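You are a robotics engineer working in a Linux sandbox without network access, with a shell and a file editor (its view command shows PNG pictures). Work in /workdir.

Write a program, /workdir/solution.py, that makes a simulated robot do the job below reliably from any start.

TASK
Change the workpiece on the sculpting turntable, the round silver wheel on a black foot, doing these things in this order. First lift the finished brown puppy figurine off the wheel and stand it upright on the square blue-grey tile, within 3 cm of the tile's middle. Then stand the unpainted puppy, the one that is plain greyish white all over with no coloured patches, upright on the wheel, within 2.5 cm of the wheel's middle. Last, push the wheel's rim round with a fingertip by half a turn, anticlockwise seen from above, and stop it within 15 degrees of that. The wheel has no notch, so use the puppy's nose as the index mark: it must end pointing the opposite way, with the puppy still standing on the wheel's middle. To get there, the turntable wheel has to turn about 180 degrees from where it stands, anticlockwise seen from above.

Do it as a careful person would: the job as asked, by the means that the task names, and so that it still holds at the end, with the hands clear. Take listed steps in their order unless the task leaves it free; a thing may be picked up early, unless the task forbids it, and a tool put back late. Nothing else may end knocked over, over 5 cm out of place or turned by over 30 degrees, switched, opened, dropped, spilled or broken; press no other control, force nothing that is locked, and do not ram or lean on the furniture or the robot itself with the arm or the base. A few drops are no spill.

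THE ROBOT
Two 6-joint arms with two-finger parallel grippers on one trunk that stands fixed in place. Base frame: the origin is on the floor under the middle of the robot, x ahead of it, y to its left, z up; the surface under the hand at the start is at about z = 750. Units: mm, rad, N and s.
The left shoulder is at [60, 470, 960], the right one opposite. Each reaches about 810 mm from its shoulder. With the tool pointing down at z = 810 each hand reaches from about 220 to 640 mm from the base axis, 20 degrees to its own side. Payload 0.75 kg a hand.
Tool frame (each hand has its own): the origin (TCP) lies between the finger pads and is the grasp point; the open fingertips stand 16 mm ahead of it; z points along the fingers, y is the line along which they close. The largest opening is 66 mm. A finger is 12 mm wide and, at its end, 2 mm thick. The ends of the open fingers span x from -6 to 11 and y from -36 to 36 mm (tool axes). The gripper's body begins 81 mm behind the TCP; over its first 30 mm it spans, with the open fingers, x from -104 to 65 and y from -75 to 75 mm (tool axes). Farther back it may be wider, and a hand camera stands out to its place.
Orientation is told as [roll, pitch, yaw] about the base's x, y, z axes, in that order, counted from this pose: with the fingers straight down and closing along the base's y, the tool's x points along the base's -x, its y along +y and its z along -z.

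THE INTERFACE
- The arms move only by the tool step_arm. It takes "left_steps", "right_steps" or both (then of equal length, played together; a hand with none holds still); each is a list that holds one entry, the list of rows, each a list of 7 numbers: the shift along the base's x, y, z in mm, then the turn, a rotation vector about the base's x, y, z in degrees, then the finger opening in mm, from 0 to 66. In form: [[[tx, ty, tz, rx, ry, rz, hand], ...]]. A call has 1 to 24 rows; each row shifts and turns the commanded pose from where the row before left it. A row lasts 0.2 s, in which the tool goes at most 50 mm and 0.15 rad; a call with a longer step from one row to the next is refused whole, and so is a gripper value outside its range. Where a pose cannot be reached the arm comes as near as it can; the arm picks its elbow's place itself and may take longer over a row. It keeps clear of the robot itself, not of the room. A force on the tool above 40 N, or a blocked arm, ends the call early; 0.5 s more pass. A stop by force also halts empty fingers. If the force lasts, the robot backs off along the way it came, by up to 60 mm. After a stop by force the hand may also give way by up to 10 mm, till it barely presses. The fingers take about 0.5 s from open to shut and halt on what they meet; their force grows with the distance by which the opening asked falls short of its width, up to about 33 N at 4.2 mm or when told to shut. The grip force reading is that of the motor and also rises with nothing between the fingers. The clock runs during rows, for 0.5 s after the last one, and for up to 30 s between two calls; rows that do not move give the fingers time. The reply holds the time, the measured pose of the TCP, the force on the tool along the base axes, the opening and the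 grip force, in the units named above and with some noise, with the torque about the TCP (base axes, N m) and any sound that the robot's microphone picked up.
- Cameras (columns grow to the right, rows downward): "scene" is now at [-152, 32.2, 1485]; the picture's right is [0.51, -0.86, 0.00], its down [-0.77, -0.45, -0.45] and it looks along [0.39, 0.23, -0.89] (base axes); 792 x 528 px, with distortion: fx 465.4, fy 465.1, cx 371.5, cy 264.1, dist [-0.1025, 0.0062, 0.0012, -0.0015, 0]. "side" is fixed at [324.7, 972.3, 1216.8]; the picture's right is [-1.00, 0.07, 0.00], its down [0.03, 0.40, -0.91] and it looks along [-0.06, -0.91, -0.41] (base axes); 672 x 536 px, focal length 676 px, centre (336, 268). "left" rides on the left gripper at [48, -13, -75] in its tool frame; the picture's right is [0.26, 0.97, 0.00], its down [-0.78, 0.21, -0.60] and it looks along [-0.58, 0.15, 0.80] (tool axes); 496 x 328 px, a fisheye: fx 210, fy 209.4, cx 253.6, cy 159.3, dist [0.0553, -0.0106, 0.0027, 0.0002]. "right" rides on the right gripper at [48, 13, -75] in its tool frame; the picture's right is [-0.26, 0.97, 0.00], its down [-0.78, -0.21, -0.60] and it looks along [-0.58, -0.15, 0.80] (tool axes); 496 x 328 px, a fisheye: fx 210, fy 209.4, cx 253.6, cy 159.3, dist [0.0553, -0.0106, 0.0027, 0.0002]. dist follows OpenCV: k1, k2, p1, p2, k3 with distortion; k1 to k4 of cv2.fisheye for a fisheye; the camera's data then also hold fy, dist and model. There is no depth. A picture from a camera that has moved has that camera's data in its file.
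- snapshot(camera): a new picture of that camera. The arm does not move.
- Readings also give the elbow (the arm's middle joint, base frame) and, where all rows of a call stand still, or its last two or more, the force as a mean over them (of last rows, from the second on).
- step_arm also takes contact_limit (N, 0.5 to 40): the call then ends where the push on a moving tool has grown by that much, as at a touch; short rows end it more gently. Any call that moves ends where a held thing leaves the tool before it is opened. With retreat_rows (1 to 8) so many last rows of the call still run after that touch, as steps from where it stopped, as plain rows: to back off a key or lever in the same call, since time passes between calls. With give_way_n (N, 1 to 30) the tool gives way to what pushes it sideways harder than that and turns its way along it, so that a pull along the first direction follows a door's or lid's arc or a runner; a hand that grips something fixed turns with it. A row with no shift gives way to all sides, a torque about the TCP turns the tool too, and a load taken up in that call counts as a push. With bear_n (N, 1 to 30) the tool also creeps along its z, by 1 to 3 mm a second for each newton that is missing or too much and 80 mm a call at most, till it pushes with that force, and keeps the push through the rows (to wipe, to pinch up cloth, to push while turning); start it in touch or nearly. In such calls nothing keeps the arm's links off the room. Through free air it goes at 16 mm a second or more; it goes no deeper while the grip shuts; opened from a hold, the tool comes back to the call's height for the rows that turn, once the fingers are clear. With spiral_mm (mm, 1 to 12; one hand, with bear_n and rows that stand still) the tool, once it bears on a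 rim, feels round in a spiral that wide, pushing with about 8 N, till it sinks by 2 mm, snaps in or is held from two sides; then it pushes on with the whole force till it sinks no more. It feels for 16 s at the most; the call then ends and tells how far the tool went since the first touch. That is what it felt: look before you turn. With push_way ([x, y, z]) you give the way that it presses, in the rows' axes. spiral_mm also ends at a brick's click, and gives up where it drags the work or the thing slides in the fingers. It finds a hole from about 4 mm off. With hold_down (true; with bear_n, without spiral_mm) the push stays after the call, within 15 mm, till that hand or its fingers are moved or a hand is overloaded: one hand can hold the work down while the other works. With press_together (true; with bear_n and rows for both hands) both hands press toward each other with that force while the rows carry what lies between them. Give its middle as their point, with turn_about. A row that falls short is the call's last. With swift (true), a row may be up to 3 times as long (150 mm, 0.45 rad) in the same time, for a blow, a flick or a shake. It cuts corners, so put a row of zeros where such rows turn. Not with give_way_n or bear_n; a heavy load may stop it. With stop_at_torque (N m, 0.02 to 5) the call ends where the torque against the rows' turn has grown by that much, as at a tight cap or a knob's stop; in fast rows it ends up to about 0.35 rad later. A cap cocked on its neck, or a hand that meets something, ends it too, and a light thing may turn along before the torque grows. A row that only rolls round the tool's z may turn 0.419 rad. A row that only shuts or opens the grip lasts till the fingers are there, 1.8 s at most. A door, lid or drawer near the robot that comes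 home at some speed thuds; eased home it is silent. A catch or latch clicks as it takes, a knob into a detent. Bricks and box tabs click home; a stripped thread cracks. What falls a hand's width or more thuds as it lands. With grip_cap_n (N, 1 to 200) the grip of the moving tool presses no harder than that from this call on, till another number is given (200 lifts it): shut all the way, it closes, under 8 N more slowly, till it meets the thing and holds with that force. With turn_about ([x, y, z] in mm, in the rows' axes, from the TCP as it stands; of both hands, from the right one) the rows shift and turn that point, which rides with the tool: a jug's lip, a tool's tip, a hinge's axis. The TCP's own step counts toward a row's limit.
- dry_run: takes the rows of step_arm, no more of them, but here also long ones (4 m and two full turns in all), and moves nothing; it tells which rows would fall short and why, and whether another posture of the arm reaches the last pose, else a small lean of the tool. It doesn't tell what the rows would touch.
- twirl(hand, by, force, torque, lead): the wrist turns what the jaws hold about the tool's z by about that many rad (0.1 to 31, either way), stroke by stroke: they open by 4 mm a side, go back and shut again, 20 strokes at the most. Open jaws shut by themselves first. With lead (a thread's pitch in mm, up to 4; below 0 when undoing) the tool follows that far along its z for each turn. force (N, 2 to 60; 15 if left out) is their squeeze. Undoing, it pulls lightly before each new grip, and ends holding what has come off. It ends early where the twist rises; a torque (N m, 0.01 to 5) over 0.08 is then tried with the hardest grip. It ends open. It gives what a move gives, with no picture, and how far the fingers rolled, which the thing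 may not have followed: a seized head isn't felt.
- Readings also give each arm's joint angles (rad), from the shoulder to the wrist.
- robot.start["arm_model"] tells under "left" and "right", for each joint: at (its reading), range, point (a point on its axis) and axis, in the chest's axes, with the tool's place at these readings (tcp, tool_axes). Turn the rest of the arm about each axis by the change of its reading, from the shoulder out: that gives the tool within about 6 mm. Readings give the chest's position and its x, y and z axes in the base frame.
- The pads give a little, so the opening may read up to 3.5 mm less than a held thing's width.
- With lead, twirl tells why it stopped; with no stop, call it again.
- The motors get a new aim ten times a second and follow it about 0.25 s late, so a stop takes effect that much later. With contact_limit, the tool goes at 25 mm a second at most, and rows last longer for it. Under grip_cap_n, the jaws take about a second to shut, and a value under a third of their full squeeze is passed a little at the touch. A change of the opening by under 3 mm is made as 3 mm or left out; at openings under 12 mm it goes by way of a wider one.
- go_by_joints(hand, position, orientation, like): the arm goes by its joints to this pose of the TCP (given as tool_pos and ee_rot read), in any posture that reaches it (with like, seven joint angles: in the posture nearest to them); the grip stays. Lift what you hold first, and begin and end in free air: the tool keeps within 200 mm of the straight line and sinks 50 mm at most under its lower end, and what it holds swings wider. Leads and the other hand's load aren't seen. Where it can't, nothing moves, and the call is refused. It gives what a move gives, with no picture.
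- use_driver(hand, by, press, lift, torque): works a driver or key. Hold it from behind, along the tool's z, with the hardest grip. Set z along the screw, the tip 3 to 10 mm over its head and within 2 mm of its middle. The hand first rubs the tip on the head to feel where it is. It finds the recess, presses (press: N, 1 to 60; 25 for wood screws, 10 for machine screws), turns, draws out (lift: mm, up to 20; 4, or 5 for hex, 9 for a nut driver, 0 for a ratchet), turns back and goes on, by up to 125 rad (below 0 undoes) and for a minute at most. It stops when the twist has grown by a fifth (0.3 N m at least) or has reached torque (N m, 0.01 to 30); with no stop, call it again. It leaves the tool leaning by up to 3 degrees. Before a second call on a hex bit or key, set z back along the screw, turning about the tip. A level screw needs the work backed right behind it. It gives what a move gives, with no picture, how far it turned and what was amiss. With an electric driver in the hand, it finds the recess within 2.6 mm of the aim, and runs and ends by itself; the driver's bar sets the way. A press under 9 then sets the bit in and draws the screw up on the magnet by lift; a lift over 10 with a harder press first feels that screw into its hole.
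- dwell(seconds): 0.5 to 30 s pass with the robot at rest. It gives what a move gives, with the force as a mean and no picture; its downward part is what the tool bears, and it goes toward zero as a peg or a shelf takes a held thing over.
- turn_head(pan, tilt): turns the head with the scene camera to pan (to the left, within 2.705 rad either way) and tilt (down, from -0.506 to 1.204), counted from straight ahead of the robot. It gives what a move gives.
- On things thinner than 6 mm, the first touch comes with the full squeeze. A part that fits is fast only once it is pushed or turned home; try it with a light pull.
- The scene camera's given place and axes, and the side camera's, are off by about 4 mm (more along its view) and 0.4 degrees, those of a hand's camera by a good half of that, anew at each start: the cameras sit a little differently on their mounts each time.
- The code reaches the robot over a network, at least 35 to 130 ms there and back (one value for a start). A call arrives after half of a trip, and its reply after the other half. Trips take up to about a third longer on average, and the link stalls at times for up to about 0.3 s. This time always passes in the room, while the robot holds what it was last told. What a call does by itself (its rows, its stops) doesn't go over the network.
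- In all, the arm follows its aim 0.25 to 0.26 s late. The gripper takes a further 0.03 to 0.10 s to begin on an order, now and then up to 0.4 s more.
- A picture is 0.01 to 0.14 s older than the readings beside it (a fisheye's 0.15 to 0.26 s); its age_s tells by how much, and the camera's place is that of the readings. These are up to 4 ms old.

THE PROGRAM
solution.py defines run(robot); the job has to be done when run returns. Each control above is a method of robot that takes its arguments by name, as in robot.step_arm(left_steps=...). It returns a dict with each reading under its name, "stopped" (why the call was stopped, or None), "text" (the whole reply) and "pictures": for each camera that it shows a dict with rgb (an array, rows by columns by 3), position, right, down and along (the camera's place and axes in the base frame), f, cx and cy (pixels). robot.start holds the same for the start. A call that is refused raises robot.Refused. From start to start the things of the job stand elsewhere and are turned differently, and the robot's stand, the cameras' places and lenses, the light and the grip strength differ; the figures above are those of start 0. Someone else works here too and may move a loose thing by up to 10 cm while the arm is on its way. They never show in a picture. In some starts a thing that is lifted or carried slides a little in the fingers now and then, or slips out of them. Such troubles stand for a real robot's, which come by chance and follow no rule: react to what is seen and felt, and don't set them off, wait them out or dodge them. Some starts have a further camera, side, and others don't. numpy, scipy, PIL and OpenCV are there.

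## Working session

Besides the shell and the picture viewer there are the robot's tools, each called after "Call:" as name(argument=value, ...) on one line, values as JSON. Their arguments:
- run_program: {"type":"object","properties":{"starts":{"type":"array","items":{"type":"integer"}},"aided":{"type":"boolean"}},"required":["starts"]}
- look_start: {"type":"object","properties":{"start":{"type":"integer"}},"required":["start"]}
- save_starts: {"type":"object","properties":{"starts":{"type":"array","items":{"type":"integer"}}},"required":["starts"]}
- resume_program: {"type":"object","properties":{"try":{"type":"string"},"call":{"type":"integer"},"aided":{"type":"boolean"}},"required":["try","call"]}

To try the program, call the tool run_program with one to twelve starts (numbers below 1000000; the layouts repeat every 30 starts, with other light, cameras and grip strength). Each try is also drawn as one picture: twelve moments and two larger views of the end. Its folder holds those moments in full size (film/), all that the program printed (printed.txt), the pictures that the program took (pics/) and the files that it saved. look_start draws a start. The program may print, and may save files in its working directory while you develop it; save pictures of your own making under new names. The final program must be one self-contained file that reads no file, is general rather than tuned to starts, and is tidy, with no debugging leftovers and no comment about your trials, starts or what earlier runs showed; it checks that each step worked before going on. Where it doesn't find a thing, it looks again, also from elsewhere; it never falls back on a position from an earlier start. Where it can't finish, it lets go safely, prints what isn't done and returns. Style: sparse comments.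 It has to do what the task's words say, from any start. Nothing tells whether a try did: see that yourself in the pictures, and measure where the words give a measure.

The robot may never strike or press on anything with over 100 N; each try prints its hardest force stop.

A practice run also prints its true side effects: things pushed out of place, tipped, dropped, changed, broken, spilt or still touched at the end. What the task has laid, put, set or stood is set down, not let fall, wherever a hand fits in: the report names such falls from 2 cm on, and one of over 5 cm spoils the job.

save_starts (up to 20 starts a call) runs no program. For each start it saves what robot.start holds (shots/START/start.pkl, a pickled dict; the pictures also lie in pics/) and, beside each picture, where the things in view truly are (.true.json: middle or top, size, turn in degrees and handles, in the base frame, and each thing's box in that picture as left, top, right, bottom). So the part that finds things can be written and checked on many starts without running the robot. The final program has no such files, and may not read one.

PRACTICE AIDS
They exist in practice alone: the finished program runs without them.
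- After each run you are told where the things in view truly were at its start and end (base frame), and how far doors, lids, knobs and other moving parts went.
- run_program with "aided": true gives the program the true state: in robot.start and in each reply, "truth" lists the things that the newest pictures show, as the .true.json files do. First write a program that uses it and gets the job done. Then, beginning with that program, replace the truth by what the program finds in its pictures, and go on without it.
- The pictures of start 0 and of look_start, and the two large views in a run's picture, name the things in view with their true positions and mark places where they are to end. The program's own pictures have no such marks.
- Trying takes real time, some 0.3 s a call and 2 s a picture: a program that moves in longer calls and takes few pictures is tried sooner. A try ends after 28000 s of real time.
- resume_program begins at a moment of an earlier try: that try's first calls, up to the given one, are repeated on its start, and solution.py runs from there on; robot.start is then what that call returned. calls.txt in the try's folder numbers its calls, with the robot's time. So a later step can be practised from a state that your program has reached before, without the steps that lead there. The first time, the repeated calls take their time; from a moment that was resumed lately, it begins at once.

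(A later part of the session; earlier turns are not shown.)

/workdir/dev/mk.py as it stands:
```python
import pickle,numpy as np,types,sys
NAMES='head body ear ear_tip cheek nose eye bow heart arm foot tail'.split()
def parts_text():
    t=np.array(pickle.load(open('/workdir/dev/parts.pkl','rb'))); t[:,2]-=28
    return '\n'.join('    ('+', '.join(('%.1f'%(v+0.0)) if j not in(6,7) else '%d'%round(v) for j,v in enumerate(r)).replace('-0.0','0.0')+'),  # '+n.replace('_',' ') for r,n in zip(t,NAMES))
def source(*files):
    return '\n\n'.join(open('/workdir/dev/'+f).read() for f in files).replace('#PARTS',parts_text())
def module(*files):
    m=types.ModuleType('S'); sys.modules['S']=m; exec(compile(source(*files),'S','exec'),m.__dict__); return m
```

```bash
cd /workdir/dev; cat see.py; cat dbg.py drop.py build.py
```

```text
"""Swap the puppy figurine on the sculpting turntable and push the wheel round by half a turn."""
from contextlib import suppress
from copy import copy
from dataclasses import dataclass
from itertools import chain

import cv2
import numpy as np
from scipy.optimize import least_squares
from scipy.spatial.transform import Rotation

# Lengths are in mm and angles in degrees, in the base frame; joint angles are in rad.
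TABLE_Z = 750.0
TILE_Z, TILE_HALF = TABLE_Z + 6, 60.0
WHEEL_Z, WHEEL_R, GROOVES = TABLE_Z + 41, 75.0, (20.0, 35.0, 50.0)
STAND_X, STAND_Z = 190.0, 836.0  # front edge and top of the robot's own stand
WORK_MIDDLE, WORK_HALF, PUPPY_HALF = np.array([420.0, 0.0]), (260.0, 560.0), (220.0, 470.0)
UP = np.array([0.0, 0.0, 1.0])

# The figurine as ellipsoids (x: nose, y: ears, z: up, from a point 28 mm above its foot):
# middle, half axes, roll, yaw, log shade of the brown one. Parts off the middle come in pairs.
PUPPY_PARTS = [
#PARTS
]
PUPPY_FOOT, PUPPY_RADIUS = -28.0, 32.0
BROWN, WHITE = "brown puppy", "unpainted puppy"
USUAL_LIGHT = {BROWN: np.float32([-0.8, 0.7, 0.1, 0.1, 0.35, -0.5, 0, 0, -0.3, 0, 0, -0.6]),
               WHITE: np.float32([-0.35, 0, 0.1, 0.1, 0.25, -0.6, 0, 0, -0.4, 0, 0, -0.6])}
SURE, LIKELY, FAINT = {BROWN: 0.75, WHITE: 0.6}, {BROWN: 0.6, WHITE: 0.45}, {BROWN: 0.45, WHITE: 0.3}

# The arm. Points of the hand are in the tool frame, the corners of a finger from its inner face.
DOWN = np.diag([-1.0, 1.0, -1.0])
JOINTS = [0, 1, 3, 4, 5, 6]
LIKELY_OFFSETS = np.radians([1.2, 1.2, 1.2, 3, 3, 3])
WRIST, REACH = 200.0, 578.0
SHOULDER_PLAY = 26.0  # how far the aim can reverse up or down before the hand follows
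OPEN, AJAR, EMPTY, GRIP_N = 66.0, 54.0, 12.0, 18.0
FINGER = np.array([(-23.2, 5.5, -50), (0.2, -1, 14), (9.6, -0.4, 15.3), (20.6, 29.3, -45)])
PAD, FINGERTIP = np.array([3.0, 0.0, -1.0]), np.array([9.0, 0.0, 16.0])
BETWEEN_FINGERS = np.array([(x, y, z) for x in (-32, 32) for y in (-22, 22) for z in (-22, 55)])
HAND_BODY = np.array([(x, y, z) for x in (-104, -60, -20, 20, 65) for y in (-75, -37, 0, 37, 75) for z in (-81, -111)])

CLUTTER_Z, CLEAR_Z, CARRY_Z, HOVER = TABLE_Z + 130, WHEEL_Z + 105, WHEEL_Z + 68, 65.0
BARE_DEPTH = 50.0  # farther than this beyond the wheel's middle, tools stand on the table
SECOND_GRASP = 70.0
SWEEP = [np.array([x, y]) for x in (265.0, 430.0) for y in (80, 240, 400, -80, -240, -400)]
WHEEL_VIEWS = [(0, 20, 110), (-45, 25, 70), (-85, 25, 70), (0, 10, 70), (85, 25, 70), (45, 25, 70), (0, 35, 70)]
HALF_TURN, LONGEST_STROKE, RIM_PATH_R = 180.0, 70.0, WHEEL_R - 8


def turn(axis, degrees):
    return Rotation.from_euler(axis, degrees, degrees=True).as_matrix()


def rotation(vector):
    return cv2.Rodrigues(np.radians(np.asarray(vector, float)))[0]


def rotation_vector(matrix):
    return Rotation.from_matrix(matrix).as_rotvec(degrees=True)


def wrap(degrees):
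    return (degrees + 180) % 360 - 180


def bearing(v):
    return float(np.degrees(np.arctan2(v[1], v[0])))


def direction(degrees):
    a = np.radians(degrees)
    return np.stack([np.cos(a), np.sin(a), np.zeros_like(a)], -1)


def unit(v):
    return v / np.linalg.norm(v, axis=-1, keepdims=True)


def apart(a, b):
    return float(np.hypot(a[0] - b[0], a[1] - b[1]))


def blur(image, sigma):
    return cv2.GaussianBlur(image, (0, 0), sigma)


def disc(radius):
    n = 2 * int(round(radius)) + 1
    return cv2.getStructuringElement(cv2.MORPH_ELLIPSE, (n, n))


def correlate(image, kernel):
    return cv2.filter2D(image, -1, np.float32(kernel), borderType=cv2.BORDER_CONSTANT)


def peak(score):
    return np.unravel_index(np.argmax(score), score.shape)


def best(fits):
    return max(fits, key=lambda fit: fit[0], default=(0.0, None))


@dataclass
class Pose:
    origin: np.ndarray
    axes: np.ndarray

    def __matmul__(self, other):
        return Pose(self.at(other.origin), self.axes @ other.axes)

    def at(self, points):
        return self.origin + points @ self.axes.T

    def inverse(self):
        return Pose(-self.origin @ self.axes, self.axes.T)

    def to(self, other):
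        """The step (shift and rotation vector) that leads to the other pose."""
        return np.r_[other.origin - self.origin, rotation_vector(other.axes @ self.axes.T)]

    def moved(self, step):
        return Pose(self.origin + step[:3], rotation(step[3:]) @ self.axes)

    def shifted(self, shift):
        return Pose(self.origin + shift, self.axes)

    def backed(self, distance):
        return self.shifted(-distance * self.axes[:, 2])

    @property
    def heading(self):
        return bearing(self.axes[:, 0])

    @property
    def tilt(self):
        return float(np.degrees(np.arccos(np.clip(self.axes[2, 2], -1, 1))))


def pose_of(origin, axes):
    return Pose(np.array(origin, float), Rotation.from_matrix(np.transpose(axes)).as_matrix())


def camera_pose(data):
    return pose_of(data["position"], [data["right"], data["down"], data["along"]])


class Picture:
    """A picture with its camera; `clear` marks the pixels that the robot's black parts do not hide."""

    def __init__(self, data, camera=None):
        self.rgb = np.float32(data["rgb"])
        self.log = np.log(self.rgb[..., 1] + 25)
        camera = camera or camera_pose(data)
        self.position, self.axes = camera.origin, camera.axes
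        self.focal = np.array([data["f"], data.get("fy", data["f"])])
        self.centre = np.array([data["cx"], data["cy"]])
        self.lens = np.array(data.get("dist", np.zeros(5)), float)
        self.fisheye = data.get("model") == "fisheye"
        self.clear = 1 - np.float32(self._black_parts())
        self.tint = tint(blur(self.rgb, 1))
        self.grey = np.clip(np.percentile(self.tint[self.clear > 0, 0], 80), -0.35, 0)

    def _black_parts(self):
        bright = blur(self.rgb, 1).max(-1)
        dark = np.uint8(bright < 0.3 * np.percentile(bright, 90))
        _, labels, stats, _ = cv2.connectedComponentsWithStats(cv2.morphologyEx(dark, cv2.MORPH_OPEN, disc(2)))
        large = stats[:, cv2.CC_STAT_AREA] > 1500
        large[0] = False
        return cv2.dilate(np.uint8(large[labels]), disc(3))

    def project(self, points):
        q, k = (points - self.position) @ self.axes, self.lens
        if self.fisheye:
            r = np.hypot(q[..., 0], q[..., 1]) + 1e-9
            t = np.arctan2(r, q[..., 2])
            flat = q[..., :2] * (t * np.polyval([*k[3::-1], 1], t * t) / r)[..., None]
        else:
            x, y = np.moveaxis(np.clip(q[..., :2] / np.maximum(q[..., 2:], 1), -1.4, 1.4), -1, 0)
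            r2 = x * x + y * y
            g = 1 + r2 * (k[0] + r2 * (k[1] + r2 * k[4]))
            flat = np.stack([x * g + 2 * k[2] * x * y + k[3] * (r2 + 2 * x * x),
                             y * g + 2 * k[3] * x * y + k[2] * (r2 + 2 * y * y)], -1)
        return flat * self.focal + self.centre

    def sample(self, image, points):
        """The image's values at a grid of points in space, and which of them are in plain view."""
        uv = np.float32(self.project(points))
        values = cv2.remap(image, uv, None, cv2.INTER_CUBIC, borderMode=cv2.BORDER_REPLICATE)
        seen = cv2.remap(self.clear, uv, None, cv2.INTER_LINEAR) > 0.99
        if self.position[2] > STAND_Z:
            share = (STAND_Z - points[..., 2]) / (self.position[2] - points[..., 2])
            seen &= points[..., 0] + share * (self.position[0] - points[..., 0]) > STAND_X
        return values, np.float32(seen)

    def masked(self, points, clear=0):
        """The picture with the outline of these points marked as hidden, or as clear."""
        hull = cv2.convexHull(np.int32(np.round(self.project(points.reshape(-1, 3)))))
        other = copy(self)
        other.clear = cv2.polylines(cv2.fillConvexPoly(self.clear.copy(), hull, clear), [hull], True, clear, 5)
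        return other

    def mm_per_pixel(self, point):
        return np.linalg.norm(point - self.position) / self.focal[0]


def level_grid(middle, z, half, step):
    x, y = (np.arange(-(h // step), h // step + 1) * step for h in np.broadcast_to(half, 2))
    x, y = np.meshgrid(middle[0] + x, middle[1] + y, indexing="ij")
    return np.dstack([x, y, np.full_like(x, z, float)])


def tint(rgb):
    """Log blue and log green against red."""
    return np.log((rgb[..., [2, 1]] + 4).clip(1) / (rgb[..., :1] + 4).clip(1))


def finger_outlines(opening):
    """Points along the edges of the two fingers, in the tool frame."""
    corners = FINGER + [0, opening / 2, 0]
    edges = np.linspace(corners[:-1], corners[1:], 13, axis=1)
    return np.array([edges, edges * [1, -1, 1]])


def fit_mount(data, mount, opening):
    """The hand camera's pose in the tool frame, shifted until the fingers' edges lie where it shows them."""
    picture = Picture(data, mount)
    bright = picture.rgb.max(-1)
    image = blur(np.minimum(bright / np.percentile(bright, 90), 0.6), 0.8)
    edges = finger_outlines(opening)[:, :, 3:-2]
    across = 0.7 * unit(np.cross(np.gradient(edges, axis=2), edges - mount.origin))
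    across[1] *= -1
    shift = np.zeros(3)
    for step in (1.0, 0.25):
        shifts = shift + step * (np.indices((17, 17, 17)).reshape(3, -1).T - 8)
        sides = (picture.project((edges + side * across).reshape(-1, 3) - shifts[:, None]) for side in (1, -1))
        outer, inner = (cv2.remap(image, np.float32(uv), None, cv2.INTER_LINEAR) for uv in sides)
        shift = shifts[np.argmax((outer - inner).sum(1))]
    return mount.shifted(shift)


def find_tile(picture, near=None):
    """The middle of a square of the tile's size that is bluer than the white of the table, or None."""
    step = 2.0
    grid = level_grid(WORK_MIDDLE, TILE_Z, WORK_HALF, step) if near is None else level_grid(near, TILE_Z, 220, step)
    rgb, seen = picture.sample(picture.rgb, grid)
    blue, green = np.moveaxis(tint(blur(rgb, 1.2)), -1, 0)
    grey = (np.abs(blue) < 0.45) & (np.abs(green - blue / 2) < 0.1) & (rgb.max(-1) < 235)
    pull = 0 if near is None else 0.3 * np.linalg.norm(grid[..., :2] - near[:2], axis=-1)
    offsets = level_grid((0, 0), 0, 104, step)
    outside = [np.abs(offsets @ turn("z", angle)).max(-1) - TILE_HALF for angle in range(0, 90, 3)]
    kernels = [np.where(out < 0, 1.0, np.where(out < 12, -1.0, 0.0)) for out in outside]
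    fits = []
    for margin in (0.03, 0.07, 0.11, 0.16):
        votes = np.where(grey & (blue > picture.grey + margin), seen, -seen)
        scores = [correlate(votes, kernel) - pull for kernel in kernels]
        score, kernel = max(zip(scores, kernels), key=lambda fit: fit[0].max())
        at = peak(score)
        shares = [[correlate(m, part / part.sum())[at] for m in (votes, seen)] for part in (kernel > 0, kernel < 0)]
        (inside, inside_seen), (border, border_seen) = shares
        square = inside > 0.35 * inside_seen and border < -0.85 * border_seen
        if square and min(inside_seen, border_seen) > 0.25:
            fits.append((score[at], grid[at]))
    return best(fits)[1]


def find_wheel(picture, near=None):
    """The middle of the wheel's top from the edge of its rim, or None."""
    step = 1.5
    grid = level_grid(WORK_MIDDLE, WHEEL_Z, WORK_HALF, step) if near is None else level_grid(near, WHEEL_Z, 200, step)
    image, seen = picture.sample(picture.log, grid)
    gx, gy = np.gradient(blur(image, 0.9))
    weight = seen / (gx * gx + gy * gy + 0.012 ** 2)
    x, y, _ = np.moveaxis(level_grid((0, 0), 0, 84, step), -1, 0)
    ring = np.exp(-0.5 * ((np.hypot(x, y) - WHEEL_R) / 1.5) ** 2)
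    ring, twice = ring / ring.sum(), 2 * np.arctan2(y, x)
    score = (correlate((gx * gx - gy * gy) * weight, ring * np.cos(twice))
             + correlate(2 * gx * gy * weight, ring * np.sin(twice)))
    at = peak(score)
    return grid[at] if score[at] > 0.45 else None


def fit_wheel(picture, near):
    """The pose of the wheel's top as a hand camera sees it, from the grooves in it, or None."""
    fine = blur(picture.log, 0.7)
    lines = np.clip(cv2.morphologyEx(fine, cv2.MORPH_BLACKHAT, disc(2)), 0, 0.08)
    lines -= blur(lines, 3)
    radius = np.linalg.norm(level_grid((0, 0), 0, 56, 1.0), axis=-1)
    rings = sum(np.exp(-0.5 * (radius - r) ** 2) for r in GROOVES)
    fits = []
    for z in WHEEL_Z + np.arange(-15, 16, 5):
        grid = level_grid(near, z, 95, 1.0)
        score = correlate(np.multiply(*picture.sample(lines, grid)), rings)
        fits.append((score.max(), grid[peak(score)]))

    spokes = np.tile(direction(np.arange(0, 360, 4.0)), (len(GROOVES), 1))
    radii = np.repeat(GROOVES, 90)
    pose = np.r_[best(fits)[1], 0, 0]
    for width in (3.0, 2.0, 1.5):
        across = np.linspace(-width, width, 25)
        points = pose[:3] + (spokes[:, None] * (radii[:, None] + across)[..., None]) @ rotation([*pose[3:], 0]).T
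        values, seen = picture.sample(lines, points)
        values = cv2.blur(values, (1, 3))
        darkest = values.argmax(1)
        used = (seen.min(1) > 0) & (values.max(1) > 0.006) & (darkest > 0) & (darkest < 24)
        if used.sum() < 40:
            return None
        rays, wanted = points[np.arange(len(darkest)), darkest][used] - picture.position, radii[used]
        weights = np.sqrt(np.minimum(values.max(1)[used] / 0.03, 1))

        def misses(q):
            normal = rotation([*q[3:], 0])[:, 2]
            hits = picture.position + rays * ((q[:3] - picture.position) @ normal / (rays @ normal))[:, None]
            off = (np.linalg.norm(hits - q[:3], axis=1) - wanted) * weights
            return np.r_[off, (q[2] - WHEEL_Z) / 20, q[3:] / 8]

        fit = least_squares(misses, pose, loss="soft_l1", f_scale=0.3)
        pose = fit.x
    agreeing = (np.abs(fit.fun[:-3] / weights) < 0.5).sum()
    return Pose(pose[:3], rotation([*pose[3:], 0])) if agreeing > max(50, 0.6 * used.sum()) else None


class Figurine:
    """Ray-casts the puppy into terms whose weighted sum gives its look in any soft light."""

    def __init__(self, parts):
        rows = [(p, side) for p in parts for side in ((1, -1) if p[1] else (1,))]
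        self.centres = np.float32([(p[0], side * p[1], p[2]) for p, side in rows])
        self.shades = np.float32([p[8] for p, _ in rows])
        axes = np.array([turn("xz", [side * p[6], side * p[7]]) for p, side in rows])
        sizes = np.array([p[3:6] for p, _ in rows])[:, None]
        forms = np.float32((axes / sizes ** 2) @ axes.transpose(0, 2, 1))
        self.square = forms.reshape(-1, 9).T
        self.slope = forms.transpose(1, 0, 2).reshape(3, -1)
        self.linear = np.einsum("kij,kj->ki", forms, self.centres)
        self.constant = (self.linear * self.centres).sum(1)
        ball = np.vstack([direction(np.arange(0, 360, 20)) * np.cos(a) + UP * np.sin(a) for a in np.linspace(-1.5, 1.5, 11)])
        self.skin = (self.centres[:, None] + ball @ (axes * sizes).transpose(0, 2, 1)).reshape(-1, 3)
        self.skin[:, 2] = np.maximum(self.skin[:, 2], PUPPY_FOOT)

    def depth(self, axes):
        """How far the figurine reaches below its origin when it is turned like this."""
        return -(self.skin @ axes[2]).min()

    def _product(self, a, b):
        return (a[:, :, None] * b[:, None]).reshape(-1, 9) @ self.square

    def _level(self, points):
        return self._product(points, points) - 2 * points @ self.linear.T + self.constant

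    def cast(self, eye, rays, pose):
        """The rays that hit, and there: 1, shade, normal, occlusion, direction of the occlusion."""
        axes = np.float32(pose.axes)
        eye, rays = np.float32(pose.inverse().at(eye)), rays @ axes
        points = eye - rays * (rays @ eye)[:, None]
        hit = np.flatnonzero((points ** 2).sum(1) < PUPPY_RADIUS ** 2)
        rays, points = rays[hit], points[hit]
        a, b = self._product(rays, rays), self._product(rays, points) - rays @ self.linear.T
        root = b * b - a * (self._level(points) - 1)
        depths = np.where(root > 0, (-b - np.sqrt(np.abs(root))) / a, np.float32(1e4))
        points = points + rays * depths.min(1)[:, None]
        keep = (depths.min(1) < 1e3) & (points[:, 2] > PUPPY_FOOT - 2)
        hit, points, part = hit[keep], points[keep], depths.argmin(1)[keep]
        own = np.arange(len(hit)), part
        away = (points @ self.slope).reshape(len(hit), len(self.shades), 3) - self.linear
        away /= np.sqrt(np.einsum("nki,nki->nk", away, away))[..., None]
        normals = away[own]
        close = 1 / np.sqrt(np.maximum(self._level(points), 1))
        cover = np.clip((close - np.einsum("nki,ni->nk", away, normals)) / (1 + close), 0, 1)
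        cover *= np.sqrt(cover) * close * close
        cover[own] = 0
        bent = -np.einsum("nk,nki->ni", cover, away)
        return hit, np.column_stack([np.ones(len(hit), np.float32), self.shades[part], normals @ axes.T,
                                     cover.sum(1), bent @ axes.T])


FIGURINE = Figurine(PUPPY_PARTS)
STANDING = [turn("z", yaw) for yaw in range(0, 360, 20)]
LYING = [turn("zyz", [roll, 95, yaw]) for roll in range(0, 360, 45) for yaw in range(0, 360, 24)]


class View:
    """A square cut-out of a picture, seen straight toward a point, for matching a puppy."""

    def __init__(self, picture, puppy, middle, half=38.0, finest=0.7):
        self.eye, self.puppy = picture.position, puppy
        self.softness = 0.8 * picture.mm_per_pixel(middle)
        self.step = max(finest, 0.8 * self.softness)
        along = unit(middle - self.eye)
        down = unit(np.cross(along, picture.axes[:, 0]))
        self.across = np.array([down, np.cross(down, along)])
        self.offsets = level_grid((0, 0), 0, half, self.step)[..., :2]
        self.points = middle + self.offsets @ self.across
        self.rays = np.float32(unit(self.points - self.eye).reshape(-1, 3))
        image, self.seen = picture.sample(picture.log, self.points)
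        self.detail = self.band(image, self.seen, 0)[..., 0]

    def band(self, layers, seen, softness=1):
        """Keeps the detail between the camera's blur and 4 mm."""
        seen = np.atleast_3d(seen)
        layers = np.atleast_3d(blur(layers, np.hypot(0.8, softness * self.softness / self.step)))
        mean, share = (np.atleast_3d(blur(a, 4 / self.step)) for a in (layers * seen, seen))
        return (layers - mean / (share + 1e-3)) * seen

    def terms(self, pose):
        """Nine terms for the figurine, two for the slope of the background and one for the shadow."""
        out = np.zeros((len(self.rays), 12), np.float32)
        out[:, 9:11] = self.offsets.reshape(-1, 2) / 30
        floor = pose.origin[2] - FIGURINE.depth(pose.axes)
        ground = self.rays * (np.float32(floor - self.eye[2]) / np.minimum(self.rays[:, 2:], -0.05))
        for centre in pose.at(FIGURINE.centres[:2]):
            v = np.float32(centre - self.eye) - ground
            d2 = np.einsum("ni,ni->n", v, v) + 1
            out[:, 11] += 170 * v[:, 2] / (d2 * np.sqrt(d2))
        hit, values = FIGURINE.cast(self.eye, self.rays, pose)
        out[hit] = 0
        out[hit, :9] = values
        out[:, 1] *= self.puppy == BROWN
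        return out.reshape(*self.seen.shape, 12)

    def explain(self, pose):
        """Fits the light near the figurine: weights, their terms, what is left and where it counts."""
        terms = self.terms(pose)
        zone = cv2.dilate(np.uint8(terms[..., 0]), disc(4 / self.step)) * self.seen > 0
        a, y = self.band(terms, self.seen)[zone], self.detail[zone]
        light = np.float32(np.linalg.solve(a.T @ a + 0.3 * np.eye(12), a.T @ y + 0.3 * USUAL_LIGHT[self.puppy]))
        return light, a, y - a @ light, zone

    def match(self, pose):
        """The share of the detail there that the figurine explains."""
        _, _, rest, zone = self.explain(pose)
        if zone.sum() * self.step ** 2 < 700:
            return 0.0
        return float(1 - (rest ** 2).mean() / ((self.detail[zone] ** 2).mean() + 1e-6))


def resting(pose, eye, level):
    """The pose slid along the line of sight until the figurine rests on that level."""
    ray = pose.origin - eye
    return Pose(eye + ray * (level + FIGURINE.depth(pose.axes) - eye[2]) / ray[2], pose.axes)


def fit_puppy(picture, puppy, pose, level=None, upright=False, rounds=8):
    """Moves the model until it explains the picture best; gives the match and the pose."""
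    for _ in range(rounds):
        view = View(picture, puppy, pose.origin)
        shifts = view.across if level else [*view.across, 3 * unit(pose.origin - view.eye)]
        spins = [UP] if upright else np.eye(3)
        motions = view.step * np.array([[*s, 0, 0, 0] for s in shifts] + [[0, 0, 0, *3.5 * s] for s in spins])
        light, terms, rest, zone = view.explain(pose)
        slopes = np.dstack([(view.terms(pose.moved(m)) - view.terms(pose.moved(-m))) @ light / 2 for m in motions])
        a = np.hstack([view.band(slopes, view.seen)[zone], terms])
        amounts = np.linalg.solve(a.T @ a + 0.01 * np.eye(a.shape[1]), a.T @ rest)[:len(motions)]
        pose = pose.moved(np.clip(amounts, -3, 3) @ motions)
        pose = resting(pose, view.eye, level) if level else pose
        if np.abs(amounts).max() < 0.1:
            break
    return View(picture, puppy, pose.origin).match(pose), pose


def spot_puppy(picture, puppy, near, reach, attitudes):
    """Places within reach of a point where colour and shading are like the puppy's, best first."""
    middle = near + UP * FIGURINE.depth(attitudes[0])
    spacing = 0.35 * np.linalg.norm(middle - picture.position)
    spots = []
    for cell in level_grid(middle, middle[2], np.add(reach, 0.49 * spacing), spacing).reshape(-1, 3):
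        wide, close = (View(picture, puppy, cell, half, 1.6) for half in (34 + 0.7 * spacing, 34))
        rays = wide.points - wide.eye
        places = wide.eye + rays * (middle[2] - wide.eye[2]) / np.minimum(rays[..., 2:], -1)
        tints = picture.sample(picture.tint, wide.points)[0]
        colour, colour_squared = (blur(t, 6 / wide.step) for t in (tints, tints ** 2))
        brown = colour[..., 0] < picture.grey - 0.33
        patchy = np.sqrt((colour_squared - colour ** 2).sum(-1).clip(0)) * (puppy == WHITE)
        allowed = ((np.abs(places - cell)[..., :2] < 0.55 * spacing) & (np.abs(places - middle)[..., :2] < reach)).all(-1)
        allowed &= (blur(wide.seen, 12 / wide.step) > 0.75) & (brown == (puppy == BROWN))
        if not allowed.any():
            continue
        window = np.clip((34 - np.linalg.norm(close.offsets, axis=-1)) / 6, 0, 1)
        energy = correlate(wide.detail ** 2, window)
        for axes in attitudes:
            model = close.band(close.terms(Pose(cell, axes)) @ USUAL_LIGHT[puppy], np.ones_like(close.seen))[..., 0]
            score = 2 * correlate(wide.detail, model * window) / (energy + (model ** 2 * window).sum())
            score = (score - patchy) * allowed
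            at = peak(score)
            spots.append((score[at], Pose(places[at], axes)))
    return sorted(spots, key=lambda spot: -spot[0])


def match_puppy(picture, puppy, near, reach, attitudes):
    """The best match and pose of a puppy that rests on the level of a point, within reach of it."""
    upright = attitudes[0][2, 2] > 0.99
    tried, fits = [], []
    for score, pose in spot_puppy(picture, puppy, near, reach, attitudes):
        steps = [other.to(pose) for other in tried]
        if score > 0.15 and all(np.linalg.norm(s[:3]) > 20 or np.linalg.norm(s[3:]) > 35 for s in steps):
            tried.append(pose)
            match, pose = fit_puppy(picture, puppy, pose, near[2], upright, rounds=4)
            fits.append((match + 0.5 * score, pose))
        if len(tried) == 8:
            break
    return fit_puppy(picture, puppy, best(fits)[1], near[2], upright) if fits else (0.0, None)
import pickle, traceback, time
np.set_printoptions(precision=1, suppress=True, linewidth=250)
LOG, TRUTH, OUT, NOTES, PICS = [], {}, [], [], []
class Spy:
    def __init__(s, robot):
        s.r = robot; s.start = robot.start; s.Refused = robot.Refused; s.note(robot.start)
    def note(s, r):
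        for t in r.get('truth', []):
            if 'centre' in t: TRUTH[t['name']] = t
            if 'now' in t and 'wheel' in t['name']: TRUTH['spin'] = t['now']
    def __getattr__(s, name):
        def call(**k):
            r = getattr(s.r, name)(**k); s.note(r); LOG.append((name, '', k, r))
            if r.get('stopped'): say('   STOP', r['stopped'])
            return r
        return call
_print = print
def say(*a): OUT.append(' '.join(['[%d]' % len(LOG), *map(str, a)]))
def print(*a): say('>>>', *a); NOTES.append('[%d] ' % len(LOG) + ' '.join(map(str, a)))
def tp(puppy): return TRUTH.get(puppy + ' figurine')
def cmp(puppy, pose):
    t = tp(puppy)
    if pose is None: return 'None, true %s' % (t and (t['centre'], t['yaw'], t['tilt']),)
    if t is None: return '%s h %.0f tilt %.0f' % (pose.origin, pose.heading, pose.tilt)
    return 'true %s tilt %s err %s dh %.1f mytilt %.1f' % (t['centre'], t['tilt'], pose.at(np.array([0, 0, -2.4])) - t['centre'], wrap(pose.heading - t['yaw'] + 90), pose.tilt)
def spy(cls, name, after):
    f = getattr(cls, name) if cls else globals()[name]
    def g(*a, **k):
        try: r = f(*a, **k)
        except Exception as e:
            say('  !', name, type(e).__name__, e); raise
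        after(r, *a, **k); return r
    setattr(cls, name, g) if cls else globals().__setitem__(name, g)
LAST = {'m': []}
def ms():
    m = LAST['m']; LAST['m'] = []
    return 'm %.2f' % m[0] + ('..%.2f(%d)' % (max(m), len(m)) if len(m) > 1 else '') if m else ''
spy(None, 'fit_puppy', lambda r, *a, **k: LAST['m'].append(r[0]))
def werr(j): 
    t = TRUTH.get('turntable wheel'); u = TRUTH.get('grey work tile')
    return 'wheel err %s tile err %s spin %s turned %.1f' % (t and j.wheel - t['centre'] - [0, 0, 5], u and j.tile - u['centre'] - [0, 0, 3], TRUTH.get('spin'), j.turned) if t else 'wheel %s tile %s turned %.1f' % (j.wheel, j.tile, j.turned)
spy(Job, 'survey', lambda r, j: say('survey', ms(), 'cpu %.0f' % time.process_time(), werr(j), *['\n      %s %s' % (q[0], cmp(q, j.puppies[q])) for q in j.puppies]))
spy(Arm, 'fit_offsets', lambda r, a, s, w: LAST.update(cal=(a.side, len(s), np.degrees(a.offsets), a.mount.origin, 'miss', round(r[1], 1))))
spy(Arm, 'picture', lambda r, a: PICS.append((len(LOG), a.side, (a.pose.origin, a.pose.axes), (a.mount.origin, a.mount.axes), a.opening)))
spy(Job, 'take_up', lambda r, j, a: 'cal' in LAST and say('cal', *LAST.pop('cal'), werr(j)))
spy(Job, 'track', lambda r, j, pic, p, e, reach: (ms(), say('track', reach, p[0], 'm %.2f' % r[0], cmp(p, r[1]))))
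spy(Job, 'examine', lambda r, j, p, place, reach: say('examine', p[0], place, reach, r, cmp(p, j.puppies[p])))
spy(Job, 'hold', lambda r, j, a, p, pic, h: say('hold', p[0], ms(), 'open', a.opening, 'chg', h.to(r), 'head', r.at(FIGURINE.centres[0]), cmp(p, a.pose @ r)))
spy(Job, 'sight_goal', lambda r, j, pic, p: say('goal', r, werr(j)))
def hs(h): return '%s yaw %d lean %d' % (h.origin, wrap(bearing(h.axes[:, 1]) - 90), round(np.degrees(np.arcsin(-h.axes[2, 0]))))
spy(Job, 'plan', lambda r, j, p: say('plan', r.arm.side, hs(r.hand), round(r.opening), 'cost %.0f' % r.cost, 'RELAY' * (len(r.ends) == 12)))
spy(Job, 'pick', lambda r, j, p: say('picked', 'head', r[1].at(FIGURINE.centres[0]), 'open', r[0].arm.opening, cmp(p, j.puppies[p]), 'spin', TRUTH.get('spin')))
spy(Job, 'set_down', lambda r, j, a, p, *k: say('set', cmp(p, j.puppies[p]), 'spin', TRUTH.get('spin')))
spy(Job, 'stroke', lambda r, j, a, angle, *k: say('stroke %.1f' % angle, 'spin', TRUTH.get('spin'), 'F', LOG[-3][3].get(a.side + '_contact_force')))
_td = Arm.touch_down
def td(s, target):
    n = len(LOG)
    try: return _td(s, target)
    finally:
        z = np.array([l[3][s.side + '_tool_pos'][2] for l in LOG[n:]]); z += s.pose.origin[2] - target.origin[2] - z[-1]
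        say('touch', s.pose.to(target)[:2], 'z', z, 'Fz', np.array([l[3][s.side + '_contact_force'][2] for l in LOG[n:]])[-5:], 'spin', TRUTH.get('spin'))
Arm.touch_down = td
_run = run
def run(robot):
    try: _run(Spy(robot))
    except Exception: print(traceback.format_exc())
    say('cpu %.0f' % time.process_time())
    open('debug.txt', 'w').write('\n'.join(OUT) + '\n'); _print(*NOTES[-6:], sep='\n')
    pickle.dump((robot.start, LOG), open('log.pkl', 'wb')); pickle.dump(PICS, open('pics.pkl', 'wb'))
# deliberate drops, for practice only
RNG = np.random.default_rng(); DROPS = {BROWN: 1, WHITE: 1}; NOW = {'p': None, 'dropped': None}; CHEAT = True
_carry = Job.carry
def carry(j, arm, puppy, *a):
    NOW['p'] = puppy
    try: return _carry(j, arm, puppy, *a)
    finally: NOW['p'] = None
Job.carry = carry
_play = Arm.play
def play(s, aims, speed=25.0, **o):
    p = NOW['p']
    if p and DROPS[p] and len(aims) > 2:
        DROPS[p] -= 1; n = int(RNG.integers(1, len(aims) + 1))
        _play(s, aims[:n], speed, **o)
        s.grip = s.opening + 9; _play(s, [s.aim]); s.grip = 0.0; _play(s, [s.aim]); _play(s, [s.aim])
        say('DROP', p[0], 'at', s.pose.origin, tp(p)['centre'], tp(p)['tilt']); NOW['dropped'] = p
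        raise Setback('dropped')
    return _play(s, aims, speed, **o)
Arm.play = play
import mk,sys
open('/workdir/solution.py','w').write(mk.source('see.py','act.py',*sys.argv[1:]))
```

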